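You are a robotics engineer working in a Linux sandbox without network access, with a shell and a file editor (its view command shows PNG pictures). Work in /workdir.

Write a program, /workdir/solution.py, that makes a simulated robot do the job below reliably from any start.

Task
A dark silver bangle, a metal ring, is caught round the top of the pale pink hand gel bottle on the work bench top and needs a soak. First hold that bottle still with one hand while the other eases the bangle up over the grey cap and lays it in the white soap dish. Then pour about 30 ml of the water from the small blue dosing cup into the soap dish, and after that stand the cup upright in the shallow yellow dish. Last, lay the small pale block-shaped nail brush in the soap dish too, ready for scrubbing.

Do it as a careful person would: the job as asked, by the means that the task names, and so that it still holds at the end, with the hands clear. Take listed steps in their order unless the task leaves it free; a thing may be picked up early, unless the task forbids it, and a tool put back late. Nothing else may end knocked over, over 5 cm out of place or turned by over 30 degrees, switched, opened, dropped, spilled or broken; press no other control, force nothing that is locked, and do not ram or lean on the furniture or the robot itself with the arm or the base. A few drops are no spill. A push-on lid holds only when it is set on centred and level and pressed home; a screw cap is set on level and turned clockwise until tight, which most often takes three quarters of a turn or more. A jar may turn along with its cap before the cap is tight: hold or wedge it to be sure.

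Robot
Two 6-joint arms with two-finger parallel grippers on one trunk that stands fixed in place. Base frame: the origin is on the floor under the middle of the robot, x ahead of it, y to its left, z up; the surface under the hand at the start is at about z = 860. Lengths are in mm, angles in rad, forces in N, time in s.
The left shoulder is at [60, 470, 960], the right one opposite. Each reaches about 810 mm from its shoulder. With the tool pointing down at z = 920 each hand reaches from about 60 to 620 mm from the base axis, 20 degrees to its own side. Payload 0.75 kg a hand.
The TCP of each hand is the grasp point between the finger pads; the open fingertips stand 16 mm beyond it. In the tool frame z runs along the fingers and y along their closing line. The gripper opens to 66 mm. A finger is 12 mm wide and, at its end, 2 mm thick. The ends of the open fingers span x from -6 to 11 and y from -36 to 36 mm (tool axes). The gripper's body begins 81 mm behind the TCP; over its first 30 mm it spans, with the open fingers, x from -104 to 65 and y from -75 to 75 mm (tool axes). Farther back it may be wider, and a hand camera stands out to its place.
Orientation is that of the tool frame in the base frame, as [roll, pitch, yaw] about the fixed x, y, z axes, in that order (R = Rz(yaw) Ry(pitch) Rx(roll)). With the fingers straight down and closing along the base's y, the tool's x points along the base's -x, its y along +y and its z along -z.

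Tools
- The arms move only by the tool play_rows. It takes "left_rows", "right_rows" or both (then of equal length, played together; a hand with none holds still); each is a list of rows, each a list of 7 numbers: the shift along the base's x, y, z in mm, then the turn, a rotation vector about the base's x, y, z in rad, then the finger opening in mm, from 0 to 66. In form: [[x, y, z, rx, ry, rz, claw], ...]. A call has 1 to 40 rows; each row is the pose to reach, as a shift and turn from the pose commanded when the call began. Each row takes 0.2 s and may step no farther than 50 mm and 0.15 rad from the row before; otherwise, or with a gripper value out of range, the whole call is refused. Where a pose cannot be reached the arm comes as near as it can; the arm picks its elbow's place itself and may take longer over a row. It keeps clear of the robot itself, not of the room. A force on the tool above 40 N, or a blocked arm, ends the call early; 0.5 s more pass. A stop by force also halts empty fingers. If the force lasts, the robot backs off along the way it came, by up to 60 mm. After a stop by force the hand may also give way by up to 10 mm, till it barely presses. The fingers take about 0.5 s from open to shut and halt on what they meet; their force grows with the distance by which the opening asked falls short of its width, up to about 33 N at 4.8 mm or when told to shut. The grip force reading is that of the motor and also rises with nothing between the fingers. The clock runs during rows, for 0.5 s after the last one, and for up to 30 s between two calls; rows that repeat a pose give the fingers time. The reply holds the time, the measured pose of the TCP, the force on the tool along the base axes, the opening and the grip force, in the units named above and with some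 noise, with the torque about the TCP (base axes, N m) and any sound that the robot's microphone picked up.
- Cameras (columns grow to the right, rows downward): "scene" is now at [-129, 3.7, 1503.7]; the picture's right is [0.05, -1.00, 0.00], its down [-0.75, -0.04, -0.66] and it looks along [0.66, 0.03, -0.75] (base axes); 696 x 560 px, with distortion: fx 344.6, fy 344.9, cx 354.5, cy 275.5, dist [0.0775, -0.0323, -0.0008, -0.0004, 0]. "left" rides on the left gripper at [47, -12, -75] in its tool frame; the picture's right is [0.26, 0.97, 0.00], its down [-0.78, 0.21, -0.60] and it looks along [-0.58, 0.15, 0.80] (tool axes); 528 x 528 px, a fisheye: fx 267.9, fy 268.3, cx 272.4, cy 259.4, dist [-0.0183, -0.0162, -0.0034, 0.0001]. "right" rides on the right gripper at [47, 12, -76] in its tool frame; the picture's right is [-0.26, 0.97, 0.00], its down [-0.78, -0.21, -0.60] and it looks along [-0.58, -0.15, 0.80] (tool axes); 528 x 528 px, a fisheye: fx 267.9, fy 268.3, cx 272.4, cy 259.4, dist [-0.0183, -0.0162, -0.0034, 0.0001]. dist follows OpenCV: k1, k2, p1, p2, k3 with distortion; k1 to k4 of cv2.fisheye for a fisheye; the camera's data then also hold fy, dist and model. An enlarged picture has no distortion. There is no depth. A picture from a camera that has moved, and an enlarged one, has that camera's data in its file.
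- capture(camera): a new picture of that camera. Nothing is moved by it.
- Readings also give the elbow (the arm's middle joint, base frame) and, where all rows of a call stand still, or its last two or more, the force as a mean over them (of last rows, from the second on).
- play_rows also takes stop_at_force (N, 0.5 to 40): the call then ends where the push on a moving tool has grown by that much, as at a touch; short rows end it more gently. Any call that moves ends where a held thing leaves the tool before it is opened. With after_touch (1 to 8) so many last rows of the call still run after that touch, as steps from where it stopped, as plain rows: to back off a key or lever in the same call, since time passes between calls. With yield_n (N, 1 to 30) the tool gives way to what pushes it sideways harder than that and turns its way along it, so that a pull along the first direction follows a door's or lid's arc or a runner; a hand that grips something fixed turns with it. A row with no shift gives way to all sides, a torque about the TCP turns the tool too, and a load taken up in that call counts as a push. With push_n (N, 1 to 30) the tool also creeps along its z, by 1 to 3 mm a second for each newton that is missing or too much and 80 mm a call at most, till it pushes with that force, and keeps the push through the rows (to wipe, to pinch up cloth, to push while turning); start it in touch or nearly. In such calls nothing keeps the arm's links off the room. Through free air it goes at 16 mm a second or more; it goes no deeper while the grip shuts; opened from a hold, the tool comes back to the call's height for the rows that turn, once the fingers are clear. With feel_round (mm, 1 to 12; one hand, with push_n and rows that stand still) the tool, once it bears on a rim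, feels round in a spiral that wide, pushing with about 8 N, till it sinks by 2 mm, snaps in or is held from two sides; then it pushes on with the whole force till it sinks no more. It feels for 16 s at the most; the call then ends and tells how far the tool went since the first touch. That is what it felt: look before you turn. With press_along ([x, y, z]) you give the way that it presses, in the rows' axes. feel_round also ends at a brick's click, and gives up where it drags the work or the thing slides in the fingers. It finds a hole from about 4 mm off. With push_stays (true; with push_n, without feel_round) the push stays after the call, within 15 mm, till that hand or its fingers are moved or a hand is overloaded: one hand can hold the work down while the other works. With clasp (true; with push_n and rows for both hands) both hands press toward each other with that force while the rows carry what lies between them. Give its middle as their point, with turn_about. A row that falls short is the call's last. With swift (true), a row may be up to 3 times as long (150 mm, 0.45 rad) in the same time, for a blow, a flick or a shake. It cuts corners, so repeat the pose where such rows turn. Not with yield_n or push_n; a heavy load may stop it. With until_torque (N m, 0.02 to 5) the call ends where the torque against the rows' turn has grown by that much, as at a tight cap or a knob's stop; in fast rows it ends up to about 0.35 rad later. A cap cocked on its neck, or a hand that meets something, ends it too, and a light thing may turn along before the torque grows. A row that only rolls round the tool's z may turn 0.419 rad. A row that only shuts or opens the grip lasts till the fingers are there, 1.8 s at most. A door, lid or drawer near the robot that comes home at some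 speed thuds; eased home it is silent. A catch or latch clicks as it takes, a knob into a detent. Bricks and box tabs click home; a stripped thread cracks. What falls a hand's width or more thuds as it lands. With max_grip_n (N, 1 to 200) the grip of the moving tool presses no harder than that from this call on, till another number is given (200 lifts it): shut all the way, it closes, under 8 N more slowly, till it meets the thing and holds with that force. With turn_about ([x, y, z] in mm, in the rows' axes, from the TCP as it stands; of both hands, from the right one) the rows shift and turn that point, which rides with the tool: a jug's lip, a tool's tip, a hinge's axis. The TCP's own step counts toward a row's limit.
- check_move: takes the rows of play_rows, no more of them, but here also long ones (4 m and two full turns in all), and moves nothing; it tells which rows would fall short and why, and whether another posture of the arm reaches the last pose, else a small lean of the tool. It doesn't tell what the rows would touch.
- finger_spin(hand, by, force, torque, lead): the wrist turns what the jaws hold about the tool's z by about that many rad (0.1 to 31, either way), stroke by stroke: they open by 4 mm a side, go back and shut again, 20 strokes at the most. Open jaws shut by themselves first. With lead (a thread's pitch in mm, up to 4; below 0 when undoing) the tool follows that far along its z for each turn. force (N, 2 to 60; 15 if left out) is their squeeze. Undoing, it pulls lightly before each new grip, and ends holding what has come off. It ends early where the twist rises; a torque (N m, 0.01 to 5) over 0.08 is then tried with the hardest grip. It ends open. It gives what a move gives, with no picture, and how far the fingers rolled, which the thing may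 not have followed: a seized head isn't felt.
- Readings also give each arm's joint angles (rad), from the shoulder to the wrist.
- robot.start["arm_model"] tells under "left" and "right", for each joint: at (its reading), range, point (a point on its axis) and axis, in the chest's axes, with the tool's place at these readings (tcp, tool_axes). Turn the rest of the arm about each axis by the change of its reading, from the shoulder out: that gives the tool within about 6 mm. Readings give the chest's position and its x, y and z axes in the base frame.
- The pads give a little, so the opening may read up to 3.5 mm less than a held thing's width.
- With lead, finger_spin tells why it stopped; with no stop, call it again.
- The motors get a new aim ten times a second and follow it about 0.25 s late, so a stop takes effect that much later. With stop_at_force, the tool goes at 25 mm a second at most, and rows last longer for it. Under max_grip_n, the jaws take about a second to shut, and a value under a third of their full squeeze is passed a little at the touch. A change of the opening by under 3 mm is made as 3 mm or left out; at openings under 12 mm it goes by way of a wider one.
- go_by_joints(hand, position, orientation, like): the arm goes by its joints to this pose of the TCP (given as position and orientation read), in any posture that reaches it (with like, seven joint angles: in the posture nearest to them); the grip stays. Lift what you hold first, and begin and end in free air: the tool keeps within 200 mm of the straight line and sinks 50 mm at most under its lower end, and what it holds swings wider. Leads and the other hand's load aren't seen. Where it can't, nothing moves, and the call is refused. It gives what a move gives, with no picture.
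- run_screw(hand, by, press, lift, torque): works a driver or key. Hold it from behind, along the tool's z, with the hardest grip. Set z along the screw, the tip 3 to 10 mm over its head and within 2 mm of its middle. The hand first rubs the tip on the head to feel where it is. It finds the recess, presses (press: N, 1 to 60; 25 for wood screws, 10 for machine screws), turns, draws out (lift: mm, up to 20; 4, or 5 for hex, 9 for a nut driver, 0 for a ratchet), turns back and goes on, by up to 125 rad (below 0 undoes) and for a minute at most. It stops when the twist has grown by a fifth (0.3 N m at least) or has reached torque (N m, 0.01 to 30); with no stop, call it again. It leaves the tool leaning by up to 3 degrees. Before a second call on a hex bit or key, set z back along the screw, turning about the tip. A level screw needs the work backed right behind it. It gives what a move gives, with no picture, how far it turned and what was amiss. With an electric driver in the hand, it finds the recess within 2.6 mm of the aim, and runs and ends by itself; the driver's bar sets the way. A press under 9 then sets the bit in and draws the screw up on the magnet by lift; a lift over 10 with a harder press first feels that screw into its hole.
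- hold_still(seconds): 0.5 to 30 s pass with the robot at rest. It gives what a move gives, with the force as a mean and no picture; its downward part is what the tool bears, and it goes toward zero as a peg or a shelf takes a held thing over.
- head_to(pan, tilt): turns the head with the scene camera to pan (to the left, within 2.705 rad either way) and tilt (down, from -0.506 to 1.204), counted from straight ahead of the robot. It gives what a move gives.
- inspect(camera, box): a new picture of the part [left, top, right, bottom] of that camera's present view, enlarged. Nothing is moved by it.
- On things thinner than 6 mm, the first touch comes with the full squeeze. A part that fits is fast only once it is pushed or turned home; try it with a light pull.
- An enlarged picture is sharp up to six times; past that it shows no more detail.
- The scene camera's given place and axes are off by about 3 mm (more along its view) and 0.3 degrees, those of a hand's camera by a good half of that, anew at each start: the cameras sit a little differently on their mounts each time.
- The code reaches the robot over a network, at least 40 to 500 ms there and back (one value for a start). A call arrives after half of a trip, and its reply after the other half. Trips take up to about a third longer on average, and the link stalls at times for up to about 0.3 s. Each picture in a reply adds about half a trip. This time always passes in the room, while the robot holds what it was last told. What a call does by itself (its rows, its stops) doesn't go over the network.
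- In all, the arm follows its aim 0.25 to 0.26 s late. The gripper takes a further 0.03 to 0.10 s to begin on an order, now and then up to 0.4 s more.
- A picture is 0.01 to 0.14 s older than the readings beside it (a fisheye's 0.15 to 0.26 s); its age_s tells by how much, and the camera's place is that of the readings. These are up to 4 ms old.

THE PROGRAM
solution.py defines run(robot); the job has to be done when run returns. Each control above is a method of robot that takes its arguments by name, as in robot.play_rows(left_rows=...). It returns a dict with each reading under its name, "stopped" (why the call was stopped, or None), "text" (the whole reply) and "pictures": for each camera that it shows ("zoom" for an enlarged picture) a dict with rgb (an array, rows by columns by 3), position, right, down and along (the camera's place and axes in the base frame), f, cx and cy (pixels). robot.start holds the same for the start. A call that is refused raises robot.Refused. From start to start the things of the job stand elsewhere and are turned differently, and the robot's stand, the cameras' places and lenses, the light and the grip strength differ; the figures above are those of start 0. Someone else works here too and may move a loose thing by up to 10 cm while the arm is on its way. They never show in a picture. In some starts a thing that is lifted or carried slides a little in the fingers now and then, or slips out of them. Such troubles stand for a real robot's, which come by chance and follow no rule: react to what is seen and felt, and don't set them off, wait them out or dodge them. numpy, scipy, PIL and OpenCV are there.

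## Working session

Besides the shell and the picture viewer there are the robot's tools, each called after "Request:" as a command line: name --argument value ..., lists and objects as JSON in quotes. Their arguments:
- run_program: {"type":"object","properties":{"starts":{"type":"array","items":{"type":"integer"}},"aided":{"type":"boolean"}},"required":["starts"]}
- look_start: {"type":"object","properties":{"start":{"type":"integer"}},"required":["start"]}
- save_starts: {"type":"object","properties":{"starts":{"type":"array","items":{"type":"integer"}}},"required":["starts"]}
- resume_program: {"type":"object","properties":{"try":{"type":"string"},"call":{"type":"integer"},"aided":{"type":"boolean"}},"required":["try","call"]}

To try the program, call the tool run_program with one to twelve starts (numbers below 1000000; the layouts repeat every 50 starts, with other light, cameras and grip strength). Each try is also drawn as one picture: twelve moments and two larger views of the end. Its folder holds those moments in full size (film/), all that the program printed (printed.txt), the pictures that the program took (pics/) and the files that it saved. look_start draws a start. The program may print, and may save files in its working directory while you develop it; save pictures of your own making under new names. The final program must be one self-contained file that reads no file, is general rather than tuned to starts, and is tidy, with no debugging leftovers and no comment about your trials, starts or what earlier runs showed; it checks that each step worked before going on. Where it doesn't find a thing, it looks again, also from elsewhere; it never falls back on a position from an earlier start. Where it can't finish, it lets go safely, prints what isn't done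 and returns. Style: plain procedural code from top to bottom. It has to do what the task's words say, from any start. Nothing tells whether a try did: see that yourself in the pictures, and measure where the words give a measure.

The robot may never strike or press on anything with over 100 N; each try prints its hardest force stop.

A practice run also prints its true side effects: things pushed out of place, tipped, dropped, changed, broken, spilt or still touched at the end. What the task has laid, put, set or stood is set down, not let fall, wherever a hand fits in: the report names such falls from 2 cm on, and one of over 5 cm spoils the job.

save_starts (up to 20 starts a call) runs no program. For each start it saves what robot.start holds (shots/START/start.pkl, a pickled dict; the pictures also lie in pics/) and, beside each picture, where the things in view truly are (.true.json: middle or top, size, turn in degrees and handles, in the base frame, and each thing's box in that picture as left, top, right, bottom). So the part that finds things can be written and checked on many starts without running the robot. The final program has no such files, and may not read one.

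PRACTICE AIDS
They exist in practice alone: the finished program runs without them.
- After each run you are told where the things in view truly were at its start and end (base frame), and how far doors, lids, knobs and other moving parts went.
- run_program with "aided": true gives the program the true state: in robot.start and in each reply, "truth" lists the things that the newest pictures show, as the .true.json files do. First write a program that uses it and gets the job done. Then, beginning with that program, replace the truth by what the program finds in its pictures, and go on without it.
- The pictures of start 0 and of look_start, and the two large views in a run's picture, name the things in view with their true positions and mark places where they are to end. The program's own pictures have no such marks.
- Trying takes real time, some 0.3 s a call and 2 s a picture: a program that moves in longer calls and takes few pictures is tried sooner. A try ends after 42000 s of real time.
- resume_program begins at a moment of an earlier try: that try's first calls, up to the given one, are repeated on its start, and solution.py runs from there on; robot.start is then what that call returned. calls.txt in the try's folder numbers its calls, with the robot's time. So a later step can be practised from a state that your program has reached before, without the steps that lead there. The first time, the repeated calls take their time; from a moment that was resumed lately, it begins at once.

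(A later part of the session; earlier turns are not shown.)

View /workdir/view/a.png

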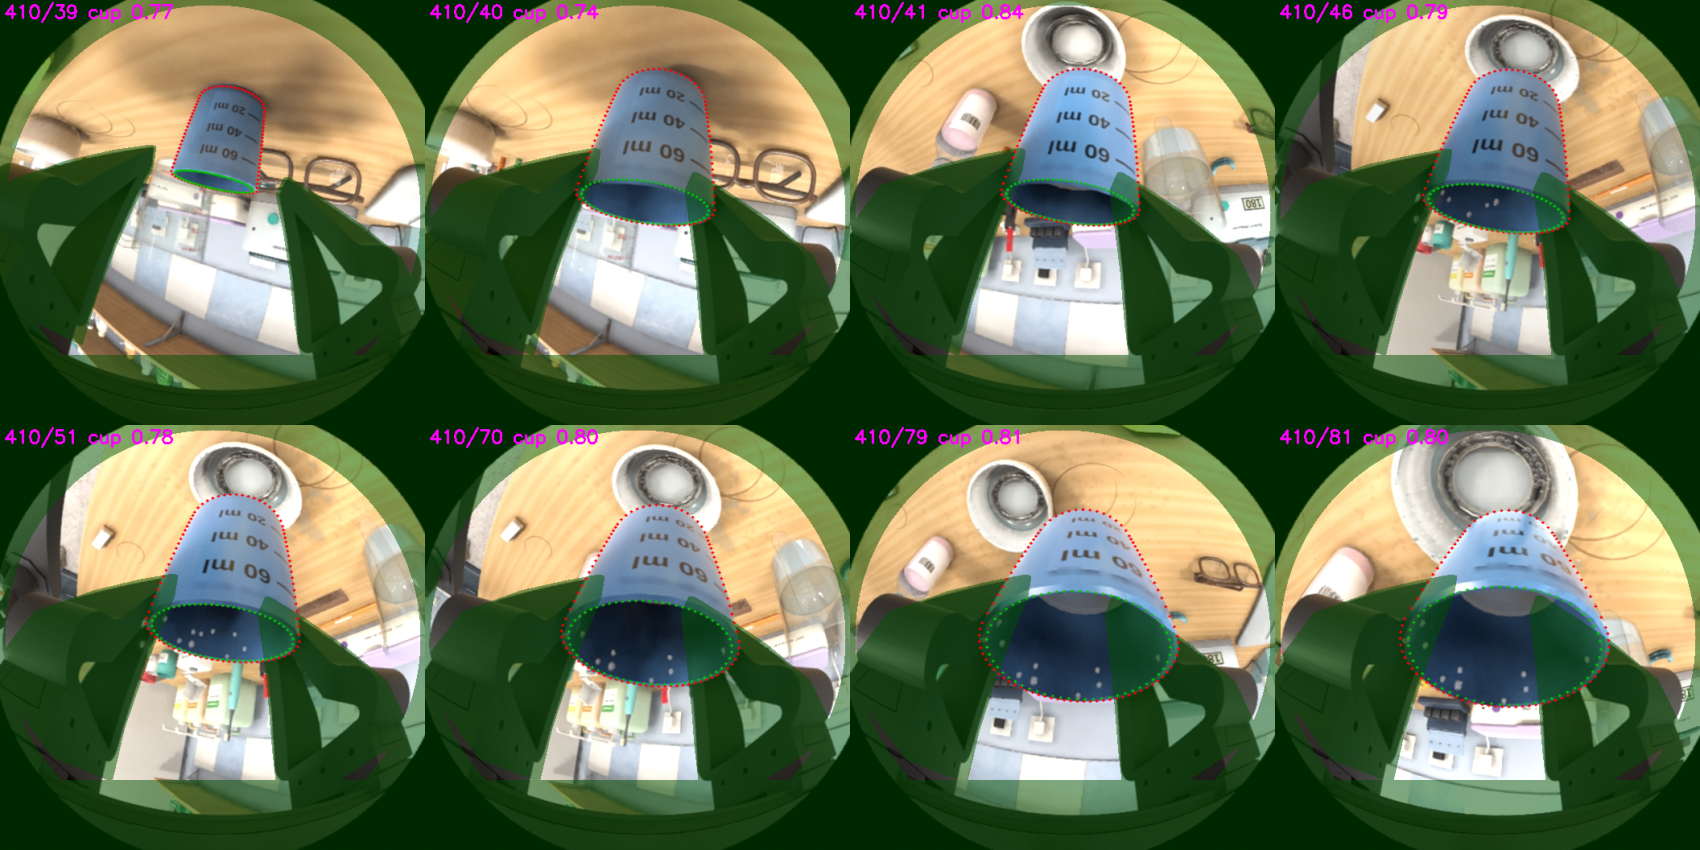

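```bash
cd /workdir; ls; wc -l src/*; cat src/f_task.py
```

```text
dev
pics
runs
shots
solution.py
src
start0
view
  148 src/a_geom.py
  293 src/b_see.py
  136 src/c_arm.py
  170 src/d_plan.py
  317 src/e_look.py
  449 src/f_task.py
 1513 total


# ---------------------------------------------------------------- taking and putting

def degrees(*values):
    return np.radians(np.arange(*values))


def approach(job, arm, name, near):
    """Bring the hand to a pose near a thing, looking at the thing on the way and there."""
    rise(job, arm)
    travel(arm, lookout(job, arm, name, near))
    look(job, arm, name)
    move(arm, near, 20 if arm.load == "cup" else 30, 2)
    look(job, arm, name)


def reach(job, arm, name, near, goal, tolerance):
    approach(job, arm, name, near)
    if gap(near, goal) > 60:
        near = between(near, goal, 0.38)
        move(arm, near, 15, 2)
        look(job, arm, name)
    settle(arm, near, np.add(tolerance, (1, 1, 6)))
    move(arm, goal, 15)
    settle(arm, goal, tolerance)


def grip(arm, name, force, widths):
    set_claw(arm, 0, force)
    if not widths[0] < arm.width < widths[1]:
        raise Setback(f"the {arm.side} hand has not got hold of the {name}")


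def take(job, arm, name, force, widths):
    grip(arm, name, force, widths)
    arm.load, arm.hold = name, inverse(tool_of(arm)) @ job.things.pop(name)
    job.lifted.add(name)


def release(job, arm, opening, back):
    if arm.load:
        job.things[arm.load], arm.load = tool_of(arm) @ arm.hold, None
        set_claw(arm, arm.width + 4.5)
    set_claw(arm, min(opening, OPEN))
    move(arm, backed(tool_of(arm), back), 20, 0)


def dish_height(points, margin):
    """The height of the soap dish under points in its frame, its wall thickened by a margin."""
    outward = np.hypot(points[..., 0] / 54, points[..., 1] / 41.5) + margin / 48
    return np.interp(outward, [0.74, 0.86, 1, 1.08 + margin / 24, 1.1 + margin / 24],
                     [SOAP_FLOOR, 17, SOAP_HEIGHT, SOAP_HEIGHT, 0])


def layings(job, side, start, name, hold, opening):
    """Ways down into the soap dish and out again; they cost by what the load has left to drop."""
    dish, centre = job.things["soap dish"], centre_of(name, hold)
    load, fingers = load_points(name, hold) - centre, finger_points(opening) - centre
    floor = IN_DISH["bangle"] + RING_TUBE + 2 if name == "brush" else SOAP_FLOOR
    shifts = np.array([[x, y, 0] for x in range(-12, 13, 4) for y in (-4, 0, 4)], float)
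    outward = bearing(dish[:3, 3] - SHOULDERS[side])
    options = []
    for azimuth, lean, roll in itertools.product(outward + degrees(-60, 61, 15), degrees(0, 50, 8),
                                                 degrees(-180, 180, 30)):
        turn = tool_turn(azimuth, lean, roll)
        if abs((turn @ hold[:3, :3])[2, 2]) < 0.55:
            continue
        under, beside = (shifts[:, None] + points @ turn.T @ dish[:3, :3]
                         for points in (load, fingers))
        heights = np.maximum((np.maximum(dish_height(under, 1), floor) - under[..., 2]).max(1),
                             (dish_height(beside, 4) + 1 - beside[..., 2]).max(1))
        best = np.argmin(heights + 0.15 * np.linalg.norm(shifts, axis=1))
        goal = pose_of(carried(dish, shifts[best] + heights[best] * UP) - turn @ centre, turn)
        near = shifted(goal, (SOAP_HEIGHT + 10 - heights[best] - under[best, :, 2].min()) * UP)
        options.append((((heights[best] - floor) / 9) ** 2 + effort(start, near),
                        [near, between(near, goal, 0.5), goal, backed(goal, 25), backed(goal, 50)]))
    return options


def lay_in_soap_dish(job, arm):
    opening = arm.width + 9

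    def plan():
        options = layings(job, arm.side, tool_of(arm), arm.load, arm.hold, opening)
        return cheapest(job, arm, options, opening, ("soap dish", "bangle"))

    rise(job, arm)
    approach(job, arm, "soap dish", plan()[0])
    near, _, goal, *_ = plan()
    if effort(tool_of(arm), near) > 0.2:
        move(arm, near, 20)
        look(job, arm, "soap dish")
    move(arm, goal, 12)
    settle(arm, goal, 3.5, 1)
    release(job, arm, opening, 50)


def handiest(job, name, grasps):
    """The hand and the grasp that best suit both taking a thing and laying it in the soap dish.
    Each kind of grasp is given as the opening, the thing's width and its options."""
    best = (2 * COST_LIMIT, None)
    for arm in (job.left, job.right):
        room, ranking, limit = room_for(job, arm, (name,)), [], min(best[0], COST_LIMIT)
        for opening, width, options in grasps:
            cost, poses = best_of(job, arm.side, room, options, finger_points(opening), limit)
            if poses:
                ranking.append((cost, poses, opening, width))
                limit = min(limit, cost + 8)
        room = room_for(job, arm, ("soap dish", "bangle", name))
        for cost, poses, opening, width in sorted(ranking, key=lambda entry: entry[0])[:4]:
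            if cost + 3 < best[0]:
                hold = inverse(poses[-1]) @ job.things[name]
                ends = np.vstack([finger_points(width + 9), load_points(name, hold)])
                options = layings(job, arm.side, poses[0], name, hold, width + 9)
                cost += best_of(job, arm.side, room, options, ends, best[0])[0]
                if cost < best[0]:
                    best = (cost, (arm, poses[0], poses[-1], opening, width))
    if best[1] is None:
        raise Setback(f"neither hand finds a free way to the {name}")
    return best[1]


# ---------------------------------------------------------------- the bangle

def hold_bottle(job):
    arm, options = job.right, []
    for azimuth, lean in itertools.product(degrees(10, 121, 10), degrees(56, 73, 4)):
        grasp = pose_of(job.things["bottle"][:3, 3] + 55 * UP, tool_turn(azimuth, lean))
        options.append((((azimuth - 1.2) / 0.5) ** 2, way(backed(grasp, 75), grasp)))
    near, *_, grasp = cheapest(job, arm, options, OPEN, ("bottle", "bangle"))
    arm.claw = OPEN
    reach(job, arm, "bottle", near, grasp, (5, 2, 5))
    grip(arm, "bottle", 15, (50, 63))
    job.holder = arm


def let_go_of_bottle(job):
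    if job.holder:
        arm, job.holder = job.holder, None
        release(job, arm, OPEN, 55)


def pinch_at(ring, azimuth, lean, roll):
    """The pose in which the fingertips enclose the bangle's near side."""
    frame = turned(np.cross(UP, ring[:3, 2]) * np.sign(ring[2, 2]))
    pose = pose_of(ring[:3, 3] - RING_RADIUS * frame @ heading(azimuth),
                   frame @ tool_turn(azimuth, lean, roll))
    return pose @ pose_of([0, 0, 5.3] - TIP)


def ease_off_bottle(job):
    arm, ring, options = job.left, job.things["bangle"], []
    outward = bearing(ring[:3, 3] - SHOULDERS[arm.side])
    for offset, lean, roll, steeper in itertools.product(degrees(-40, 41, 10), degrees(54, 79, 4),
                                                         (np.pi / 2, -np.pi / 2), (0, 0.08)):
        pinch = pinch_at(ring, outward + offset, lean, roll)
        forward = heading(outward + offset)
        top = shifted(turned_about(ring[:3, 3], steeper * np.cross(forward, UP)) @ pinch,
                      56 * UP - 1.5 * forward)
        options.append((((lean - 0.94) / 0.15) ** 2 + offset ** 2 + (roll < 0) + 10 * steeper,
                        [backed(pinch, 35), pinch, top]))
    near, pinch, top = cheapest(job, arm, options, 24, ("bottle", "bangle"))
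    arm.claw = 24
    approach(job, arm, "bangle", near)
    move(arm, backed(pinch, 8), 12)
    look(job, arm, "bangle")
    move(arm, pinch, 8)
    settle(arm, pinch, (3, 3, 1.5))
    take(job, arm, "bangle", 25, (4, 12))
    move(arm, top, 8)


def pick_up_bangle(job):
    """Take the bangle where it lies flat, with one finger inside it."""
    grasps = []
    for lean, roll in itertools.product(degrees(0, 21, 10), (np.pi / 2, -np.pi / 2)):
        pinches = [shifted(pinch_at(job.things["bangle"], azimuth, lean, roll), 2.5 * UP)
                   for azimuth in degrees(0, 360, 20)]
        grasps.append((26, 2 * RING_TUBE, [(0, way(shifted(p, 35 * UP), p)) for p in pinches]))
    arm, near, pinch, arm.claw, _ = handiest(job, "bangle", grasps)
    reach(job, arm, "bangle", near, pinch, (4, 3, 1.5))
    take(job, arm, "bangle", 25, (4, 12))


def carrier(job):
    return job.left if job.left.load else job.right if job.right.load else None


def soak_bangle(job):
    survey(job, "bottle", "soap dish", "bangle")
    if not carrier(job) and not lies_in(job, "bangle", "soap dish", 30):
        if on_bottle(job):
            if not job.holder:
                hold_bottle(job)
            ease_off_bottle(job)
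        else:
            let_go_of_bottle(job)
            survey(job, "bangle")
            pick_up_bangle(job)
    if carrier(job):
        lay_in_soap_dish(job, carrier(job))
    let_go_of_bottle(job)
    survey(job, "soap dish", "bangle")
    if not lies_in(job, "bangle", "soap dish", 30):
        raise Setback("the bangle does not lie in the soap dish")
    job.laid.add("bangle")


# ---------------------------------------------------------------- the cup

def take_cup(job):
    """The farther off the soap dish is, the flatter the hand lies."""
    arm, cup, options = job.left, job.things["cup"], []
    outward = bearing(cup[:3, 3] - SHOULDERS[arm.side])
    far = np.linalg.norm(job.things["soap dish"][:3, 3] - SHOULDERS[arm.side])
    wish = np.interp(far, [600, 700], [0.9, 1.0])
    for offset, lean in itertools.product(degrees(-70, 71, 10), degrees(45, 58, 3)):
        grasp = pose_of(cup[:3, 3] + 38 * UP, tool_turn(outward + offset, lean))
        options.append((offset ** 2 + ((lean - wish) / 0.1) ** 2, way(backed(grasp, 75), grasp)))
    near, *_, grasp = cheapest(job, arm, options, OPEN, ("cup",))
    arm.claw = OPEN
    reach(job, arm, "cup", near, grasp, (4, 3, 4))
    take(job, arm, "cup", 12, (40, 55))
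    move(arm, shifted(tool_of(arm), 30 * UP), 10)
    check_load(arm, hand_view(arm))


def rolled(pose, angle):
    return pose @ pose_of(np.zeros(3), turned(angle * UP))


def roll_that_leaves(arm, tool, sense, water):
    """How far the tool must roll for the cup to keep so many ml."""
    rolls = sense * np.linspace(2.6, 0, 53)
    cups = [rolled(tool, roll) @ arm.hold for roll in rolls]
    kept = np.maximum.accumulate([water_under(cup, lip_of(cup)[2]) for cup in cups])
    return np.interp(water, kept, rolls)


def pouring(job, arm, keep):
    """The poses from the full cup over the soap dish to the one that keeps so many ml.
    The cup is best dipped forward a little, so that the water leaves it far from the finger."""
    dish, ends, options = job.things["soap dish"], end_points(arm, arm.width), []
    outward = bearing(dish[:3, 3] - SHOULDERS[arm.side])
    for sense, dip in itertools.product((-1, 1), degrees(-4, 9, 4) * (job.water < 65)):
        start = pose_of(np.zeros(3), turned([0, dip, 0]) @ cup_turn(arm, 0))
        first, last = (roll_that_leaves(arm, start, sense, ml) for ml in (job.water, keep))
        tools = [rolled(start, roll) for roll in np.linspace(0, last, 6)]
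        cup = rolled(start, (first + last) / 2) @ arm.hold
        landing = (lip_of(cup) + 8 * cup[:3, 2]) * [1, 1, 0]
        height = SOAP_HEIGHT + 12 - min(carried(tool, ends)[:, 2].min() for tool in tools)
        for offset in degrees(-70, 71, 10):
            turn = turned((outward + offset) * UP)
            frame = pose_of(dish[:3, 3] + height * UP - turn @ landing, turn)
            cost = offset ** 2 + ((0.14 - dip) / 0.12) ** 2 + effort(tool_of(arm), frame @ start)
            options.append((cost, [frame @ tool for tool in tools]))
    return cheapest(job, arm, options, arm.width, ("soap dish",))


def pour(job, arm, amount):
    """Water runs over the rim ever more slowly, so the cup is tipped for a few ml more."""
    keep = max(job.water - amount - 4, 0.3)
    approach(job, arm, "soap dish", pouring(job, arm, keep)[0])
    start, onward, *_ = pouring(job, arm, keep)
    settle(arm, start, 4)
    tool = tool_of(arm)
    sense = np.sign(turn_of(inverse(start) @ onward)[2])
    first, last = (roll_that_leaves(arm, tool, sense, ml) for ml in (job.water + 6, keep))
    job.measured = False
    try:
        move(arm, rolled(tool, first), 30, 0)
        move(arm, rolled(tool, last), 12, 10)
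    finally:
        move(arm, tool, 35, 0)


def measure_held_water(job, arm):
    """Show the cup to the scene camera, tipped a little toward it."""
    rise(job, arm)
    tip = turned(np.clip((62 - job.water) / 50, 0, 0.35) * np.array([-0.3, -1, 0]))
    options = [(rising / 100, way(tool_of(arm), pose_of([290, 150, TRAVEL_HEIGHT + rising],
                                                        tip @ cup_turn(arm, -1.5)), 8))
               for rising in (0, 40, 80, 120)]
    travel(arm, cheapest(job, arm, options, arm.width)[-1])
    cup = tool_of(arm) @ arm.hold
    zoom = zoom_on(job, scene_view(job), centre_of("cup", cup))
    motion, match = fit(zoom, [("cup", cup)], [10, 10, 6, 0.06, 0.06, 0.06], 27)
    if match < SURE["cup"]:
        raise Setback("the cup is not seen in the hand")
    job.water, job.measured = water_seen(zoom, motion @ cup), True


def measure_standing_water(job, scene):
    cup = job.things["cup"]
    zoom = zoom_on(job, scene, centre_of("cup", cup))
    water = water_seen(zoom, fit(zoom, [("cup", cup)], standing("cup"))[0] @ cup)
    if water < DOSE / 2:
        raise Setback("too little water is seen in the cup")
    job.filled = job.water = water


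def pour_water(job):
    arm = job.left
    if not arm.load:
        scene = survey(job, "cup", "soap dish")
        if job.filled is None:
            measure_standing_water(job, scene)
        take_cup(job)
    for pours_left in (3, 2, 1, 0):
        if not job.measured:
            measure_held_water(job, arm)
        missing = DOSE - (job.filled - job.water)
        if missing < 3 or job.water < 3:
            return
        if pours_left:
            pour(job, arm, missing)
    raise Setback("too little water has come out of the cup")


def standings(job, arm):
    """Ways to stand the held cup in the middle of the yellow dish and to draw the hand back."""
    dish, options = job.things["yellow dish"], []
    outward = bearing(dish[:3, 3] - SHOULDERS[arm.side])
    for offset in degrees(-80, 81, 10):
        turn = cup_turn(arm, outward + offset)
        goal = pose_of(dish[:3, 3] + (YELLOW_FLOOR + 0.5) * UP - turn @ arm.hold[:3, 3], turn)
        near = shifted(goal, 35 * UP)
        options.append((offset ** 2 + effort(tool_of(arm), near), [near, goal, backed(goal, 55)]))
    return cheapest(job, arm, options, OPEN, ("yellow dish",))


def stand_cup(job):
    arm = job.left
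    if not arm.load:
        survey(job, "cup", "yellow dish")
        if lies_in(job, "cup", "yellow dish", 22):
            return
        take_cup(job)
    approach(job, arm, "yellow dish", standings(job, arm)[0])
    near, goal, _ = standings(job, arm)
    if effort(tool_of(arm), near) > 0.2:
        move(arm, near, 20)
        look(job, arm, "yellow dish")
    move(arm, goal, 10)
    settle(arm, goal, 3.5, 1)
    release(job, arm, arm.width + 16, 55)
    survey(job, "cup", "yellow dish")
    if not lies_in(job, "cup", "yellow dish", 22):
        raise Setback("the cup does not stand in the yellow dish")


# ---------------------------------------------------------------- the brush

def take_brush(job):
    """Take the brush's wooden back by its long sides or, where those are hemmed in, by its ends."""
    brush, grasps = job.things["brush"], []
    lowest = BENCH + (0.5 if brush[2, 2] > 0 else 3)
    for quarter, lean in itertools.product((0, 2, 1, 3), degrees(-48, 49, 12)):
        width, options = BRUSH_SIZE[1 - quarter % 2], []
        for skew, sideways in itertools.product(degrees(-24, 25, 8), degrees(-15, 16, 5)):
            azimuth = bearing(brush[:, 0]) + quarter * np.pi / 2 + skew
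            turn = turned(sideways * heading(azimuth)) @ tool_turn(azimuth, lean)
            grasp = pose_of(brush[:3, 3] - turn @ TIP, turn)
            grasp[2, 3] += lowest - carried(grasp, finger_points(width + 8))[:, 2].min()
            cost = 2 * (quarter % 2) + (sideways * width / 2.9) ** 2 + (skew * width / 3.6) ** 2
            options += [(cost + (lean / 0.5) ** 2, [backed(grasp, 35), grasp]),
                        (cost + (lean / 0.5) ** 2 + 0.5, [shifted(grasp, 35 * UP), grasp])]
        grasps.append((min(width + 18, OPEN), width, options))
    arm, near, grasp, arm.claw, width = handiest(job, "brush", grasps)
    reach(job, arm, "brush", near, grasp, (5, 3, 2.5))
    take(job, arm, "brush", 15, (width - 8, width + 6))
    move(arm, near, 15)
    check_load(arm, hand_view(arm))


def lay_brush(job):
    survey(job, "soap dish", "brush")
    if not carrier(job) and not lies_in(job, "brush", "soap dish", 35):
        take_brush(job)
    if carrier(job):
        lay_in_soap_dish(job, carrier(job))
        survey(job, "soap dish", "brush")
    if not lies_in(job, "brush", "soap dish", 35):
        raise Setback("the brush does not lie in the soap dish")


# ---------------------------------------------------------------- the job

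STEPS = [("laying the bangle in the soap dish", soak_bangle),
         ("pouring the water", pour_water),
         ("standing the cup in the yellow dish", stand_cup),
         ("laying the brush in the soap dish", lay_brush)]


def step_back(job):
    """Draw empty hands out from among the things, and look at the bench again."""
    for arm in (job.left, job.right):
        if not arm.load and arm is not job.holder and tool_of(arm)[2, 3] < BENCH + 150:
            release(job, arm, max(arm.claw, arm.width + 12), 45)
    survey(job)


def managed(job, step):
    for job.attempt in range(5):
        try:
            if job.attempt:
                step_back(job)
            step(job)
            return True
        except (Setback, job.robot.Refused) as trouble:
            print(f"Setback: {trouble}")
    return False


def give_up(job):
    """Set a load down on a free part of the bench, and take the hands away."""
    arm = carrier(job)
    if arm:
        rise(job, arm)
        check_load(arm, hand_view(arm))
        options = []
        for x, y in itertools.product(range(260, 500, 40), range(-300, 301, 40)):
            outward = bearing([x, y, 0] - SHOULDERS[arm.side])
            turn = turned((outward - bearing(tool_of(arm)[:3, 2])) * UP) @ tool_of(arm)[:3, :3]
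            lowest = (load_points(arm.load, arm.hold) @ turn.T)[:, 2].min()
            goal = pose_of([x, y, BENCH + 2 - lowest], turn)
            options.append((gap(goal, tool_of(arm)) / 200,
                            way(pose_of([x, y, TRAVEL_HEIGHT], turn), goal)))
        above, *_, goal = cheapest(job, arm, options, OPEN)
        travel(arm, above)
        move(arm, goal, 12)
        release(job, arm, arm.width + 16, 55)
    let_go_of_bottle(job)
    for arm in (job.left, job.right):
        park(job, arm)


def run(robot):
    job = SimpleNamespace(robot=robot, left=new_arm(robot, "left"), right=new_arm(robot, "right"),
                          things={}, clutter=cKDTree(np.zeros((1, 3))), holder=None, lifted=set(),
                          laid=set(), filled=None, water=None, measured=True, attempt=0)
    robot.head_to(pan=0.05, tilt=0.85)
    for number, (_, step) in enumerate(STEPS):
        if not managed(job, step):
            managed(job, give_up)
            print("Not done:", "; ".join(what for what, _ in STEPS[number:]))
            return
    print(f"Done, with {job.filled - job.water:.0f} ml poured.")
```

```bash
cd /workdir; cat src/a_geom.py src/c_arm.py
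```

```text
"""Take a bangle off a bottle, lay it in a soap dish, pour water on it and add a nail brush.

Lengths are in mm and angles in rad. A pose is a 4 x 4 matrix in the base frame; the pose of a
thing is that of the middle of its foot, the bangle's that of its centre.
"""
import itertools
from types import SimpleNamespace

import cv2
import numpy as np
from scipy.spatial import cKDTree
from scipy.spatial.transform import Rotation

BENCH = 860.0
BENCH_AREA = (150, 660, -460, 520)
UP = np.array([0.0, 0.0, 1.0])

BOTTLE_RADIUS, BOTTLE_HEIGHT, CAP_RADIUS = 29.1, 136.0, 15.3
RING_RADIUS, RING_TUBE, RING_SEAT = 29.6, 4.5, 95.5
CUP_HEIGHT, CUP_FLOOR = 54.8, 2.8
CUP_FOOT_RADIUS, CUP_RIM_RADIUS, CUP_MOUTH_RADIUS = 21.9, 25.85, 23.8
SOAP_AXES, SOAP_WALL, SOAP_HEIGHT, SOAP_FLOOR = (57.5, 45.0), 3.5, 46.5, 5.0
YELLOW_HEIGHT, YELLOW_FLOOR = 20.0, 3.0
BRUSH_SIZE, BRUSH_HEIGHT = (50.0, 24.0), 13.0
HEIGHTS = {"bottle": BOTTLE_HEIGHT, "cup": CUP_HEIGHT, "soap dish": SOAP_HEIGHT,
           "yellow dish": YELLOW_HEIGHT, "brush": BRUSH_HEIGHT}
IN_DISH = {"bangle": 12.0, "brush": 16.0}
DOSE = 30.0
TIP = np.array([3.7, 0.0, 15.7])
OPEN = 66.0


class Setback(Exception):
    """Something is not as expected; the step may be tried again after a new look."""


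# ---------------------------------------------------------------- geometry

def unit(v):
    v = np.asarray(v, float)
    return v / (np.linalg.norm(v, axis=-1, keepdims=True) + 1e-12)


def turned(vector):
    return cv2.Rodrigues(np.array(vector, float))[0]


def turn_of(matrix):
    return Rotation.from_matrix(matrix[:3, :3]).as_rotvec()


def pose_of(place, turn=np.eye(3)):
    pose = np.eye(4)
    pose[:3, :3], pose[:3, 3] = turn, place
    return pose


def shifted(pose, shift):
    return pose_of(pose[:3, 3] + shift, pose[:3, :3])


def backed(pose, distance):
    return shifted(pose, -distance * pose[:3, 2])


def turned_about(pivot, vector):
    turn = turned(vector)
    return pose_of(pivot - turn @ pivot, turn)


def inverse(pose):
    return np.linalg.inv(pose)


def carried(pose, points):
    return np.asarray(points, float) @ pose[:3, :3].T + pose[:3, 3]


def heading(angle):
    return np.array([np.cos(angle), np.sin(angle), 0.0])


def bearing(vector):
    return np.arctan2(vector[1], vector[0])


def tilt_of(pose):
    return np.arccos(np.clip(pose[2, 2], -1, 1))


def angle_between(a, b):
    return np.arccos(np.clip(unit(a) @ unit(b), -1, 1))


def gap(a, b):
    return np.linalg.norm(a[:3, 3] - b[:3, 3])


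def between(a, b, share):
    turn = turned(share * turn_of(b[:3, :3] @ a[:3, :3].T))
    return pose_of(a[:3, 3] + share * (b[:3, 3] - a[:3, 3]), turn @ a[:3, :3])


def step_between(a, b):
    """The shift and the turn, about the base axes, that lead from one pose to another."""
    return np.r_[b[:3, 3] - a[:3, 3], turn_of(b[:3, :3] @ a[:3, :3].T)]


def stepped(pose, step):
    return pose_of(pose[:3, 3] + step[:3], turned(step[3:]) @ pose[:3, :3])


def tool_turn(azimuth, lean, roll=0.0):
    """Fingers leaning from straight down toward an azimuth; at roll 0 the camera is beneath."""
    return turned(azimuth * UP) @ turned([0, np.pi - lean, 0]) @ turned(roll * UP)


def oval(a, b, z, count=48):
    angle = np.linspace(0, 2 * np.pi, count, endpoint=False)
    return np.stack([a * np.cos(angle), b * np.sin(angle), np.full(count, float(z))], 1)


def circle(radius, z, count=48):
    return oval(radius, radius, z, count)


def rounded_box(length, width, corner, z):
    points = circle(corner, z, 32) @ turned(np.pi / 32 * UP)
    return points + np.sign(points) * [length / 2 - corner, width / 2 - corner, 0]


def centre_of(name, pose):
    return carried(pose, HEIGHTS.get(name, 0) / 2 * UP)


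def cup_bore(z):
    """The cup's inner radius at a height."""
    return CUP_MOUTH_RADIUS - 0.081 * (CUP_HEIGHT - z)


def finger_corners(side, width, back):
    """The corners of a finger's cross-section that far behind its tip, in the tool frame."""
    taper = min(back, 58)
    inner, outer = width / 2 + 0.099 * taper, width / 2 + 2.1 + 0.435 * taper
    return np.array([[x, side * y, TIP[2] - back]
                     for x in (-1.2 - 0.358 * taper, 8.7 + 0.2 * taper) for y in (inner, outer)])


# ---------------------------------------------------------------- arms

SHOULDERS = {"left": np.array([60.0, 470.0, 960.0]), "right": np.array([60.0, -470.0, 960.0])}
UPPER_ARM, KINK, FOREARM, WRIST_TO_TCP = 305.9, 0.197, 300.0, 200.0
# How far the readings may be off, in the six joints and in a shift and a turn of the tool,
# and how much of that may change over each mm that the tool goes.
READING_DOUBT = np.diag([0.014, 0.004, 0.004, 0.035, 0.025, 0.036, 4, 4, 4, *[0.012] * 3]) ** 2
DRIFT = READING_DOUBT * np.repeat([0.00004, 0.0006], 6)


def tool_at(side, joints):
    waist, shoulder, elbow, twist, bend, roll = joints
    plane = turned(-waist * UP)
    upper, fore = (plane @ turned([0, shoulder + angle, 0]) for angle in (KINK, elbow))
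    turn = fore @ turned(-twist * UP) @ turned([0, bend, 0]) @ turned(-roll * UP)
    return pose_of(SHOULDERS[side] + UPPER_ARM * upper[:, 2] + FOREARM * fore[:, 2]
                   + WRIST_TO_TCP * turn[:, 2], turn)


def wrist_of(side, pose):
    return pose[:3, 3] - WRIST_TO_TCP * pose[:3, 2] - SHOULDERS[side]


def joints_at(side, pose):
    wrist = wrist_of(side, pose)
    fold = np.arccos(np.clip((wrist @ wrist - UPPER_ARM ** 2 - FOREARM ** 2)
                             / (2 * UPPER_ARM * FOREARM), -1, 0.98))
    upper = (np.arctan2(np.hypot(*wrist[:2]), wrist[2])
             - np.arctan2(FOREARM * np.sin(fold), UPPER_ARM + FOREARM * np.cos(fold)))
    turn = (turned(bearing(wrist) * UP) @ turned([0, upper + fold, 0])).T @ pose[:3, :3]
    return np.array([-bearing(wrist), upper - KINK, fold + KINK, -bearing(turn[:, 2]),
                     tilt_of(turn), np.arctan2(-turn[2, 1], -turn[2, 0])])


def friction_at(side, pose):
    """By how much each joint trails its aim, to either side."""
    shoulder = 0.0055 + 0.00003 * np.hypot(*wrist_of(side, pose)[:2])
    return np.array([0.002, shoulder, 0.007, 0.001, 0.003, 0.001])


def influence(side, pose):
    """How each error of the readings shifts and turns the tool at a pose."""
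    joints = joints_at(side, pose)
    steps = [step_between(tool_at(side, joints), tool_at(side, joints + 1e-4 * joint)) / 1e-4
             for joint in np.eye(6)]
    return np.hstack([np.transpose(steps), np.eye(6)])


def new_arm(robot, side):
    """An arm's state. error is what its readings are seen to be off by, and doubt the covariance
    of that. slack is how far each joint's aim is pushed into its friction.
    mount is the camera's pose on the tool as given, and eye as measured against the open fingers.
    load names the thing in the fingers, and hold is its pose on the tool."""
    arm = SimpleNamespace(robot=robot, side=side, claw=OPEN, error=np.zeros(12),
                          doubt=READING_DOUBT, slack=np.zeros(6), load=None, hold=None)
    take_readings(arm, robot.start)
    view = view_of(robot.start["pictures"][side])
    view["pose"] = arm.mount = inverse(arm.read) @ view["pose"]
    motion, match = align(view, [("fingers", np.eye(4))], np.zeros(3), [3, 3, 3, 0, 0, 0], 6)
    arm.eye = inverse(motion) @ arm.mount if match > 0.5 else arm.mount
    return arm


def take_readings(arm, reply):
    turn = Rotation.from_euler("xyz", reply[arm.side + "_orientation"]).as_matrix()
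    arm.read = pose_of(reply[arm.side + "_position"], turn)
    arm.width = reply[arm.side + "_width"]


def tool_of(arm):
    return stepped(arm.read, influence(arm.side, arm.read) @ arm.error)


def play(arm, steps, **options):
    rows = [[*map(float, step), float(arm.claw)] for step in steps]
    reply = arm.robot.play_rows(**{arm.side + "_rows": rows}, **options)
    take_readings(arm, reply)
    if arm.load and arm.width < 2.5:
        lost, arm.load = arm.load, None
        raise Setback(f"the {lost} has slipped out of the fingers")
    if reply["stopped"]:
        arm.slack = np.zeros(6)
        raise Setback(f"the {arm.side} arm was stopped: {reply['stopped']}")


def move(arm, goal, speed=30.0, rest=1):
    """A smooth, straight move at up to that many mm a row, and so many rows at rest. Each joint
    is aimed ahead by its friction, so that one that turns back does not stick."""
    start, end = arm.read, goal
    for _ in range(3):
        end = stepped(goal, -influence(arm.side, end) @ arm.error)
    step = step_between(start, end)
    length = max(np.linalg.norm(step[:3]), 330 * np.linalg.norm(step[3:]))
    count = int(1.3 * length / speed) + 2
    if count + rest > 37 or np.linalg.norm(step[3:]) > 2.6:
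        move(arm, between(tool_of(arm), goal, 0.5), speed, 0)
        return move(arm, goal, speed, rest)
    joints = joints_at(arm.side, start)
    aim = tool_at(arm.side, joints + arm.slack)
    steps = [np.zeros(6)]
    for share in np.linspace(0, 1, count + 1)[1:]:
        pose = between(start, end, share - 0.3 * np.sin(2 * np.pi * share) / (2 * np.pi))
        joints, before = joints_at(arm.side, pose), joints
        friction = friction_at(arm.side, pose)
        arm.slack = np.clip(arm.slack + 8 * (joints - before), -friction, friction)
        step = step_between(aim, tool_at(arm.side, joints + arm.slack))
        change = step - steps[-1]
        parts = int(max(np.linalg.norm(change[:3]) / 49, np.linalg.norm(change[3:]) / 0.145)) + 1
        steps += list(np.linspace(steps[-1], step, parts + 1)[1:])
    arm.doubt = arm.doubt + length * DRIFT
    play(arm, (steps[1:] + [steps[-1]] * rest)[:40])
    if rest and gap(tool_of(arm), goal) > 35:
        take_back(arm, goal[:3, 3] - tool_of(arm)[:3, 3])
        raise Setback(f"the {arm.side} hand is held up on its way")


def settle(arm, goal, tolerance, tries=3):
    """Move until the tool is within the tolerance, given as one length or along its axes,
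    or rests on something."""
    for _ in range(tries):
        if np.linalg.norm(carried(inverse(goal), tool_of(arm)[:3, 3]) / tolerance) < 1:
            return
        missing = goal[:3, 3] - tool_of(arm)[:3, 3]
        move(arm, goal, 20)
        if (goal[:3, 3] - tool_of(arm)[:3, 3]) @ missing > 0.75 * missing @ missing:
            return take_back(arm, 2 * missing)


def take_back(arm, push):
    """Draw the aim back by as much as it lies beyond what the tool has met."""
    play(arm, [np.r_[-share * push, 0, 0, 0] for share in (0.25, 0.5, 0.75, 1)])


def set_claw(arm, opening, force=None):
    arm.claw = opening
    play(arm, [np.zeros(6)], **({"max_grip_n": force} if force else {}))
```

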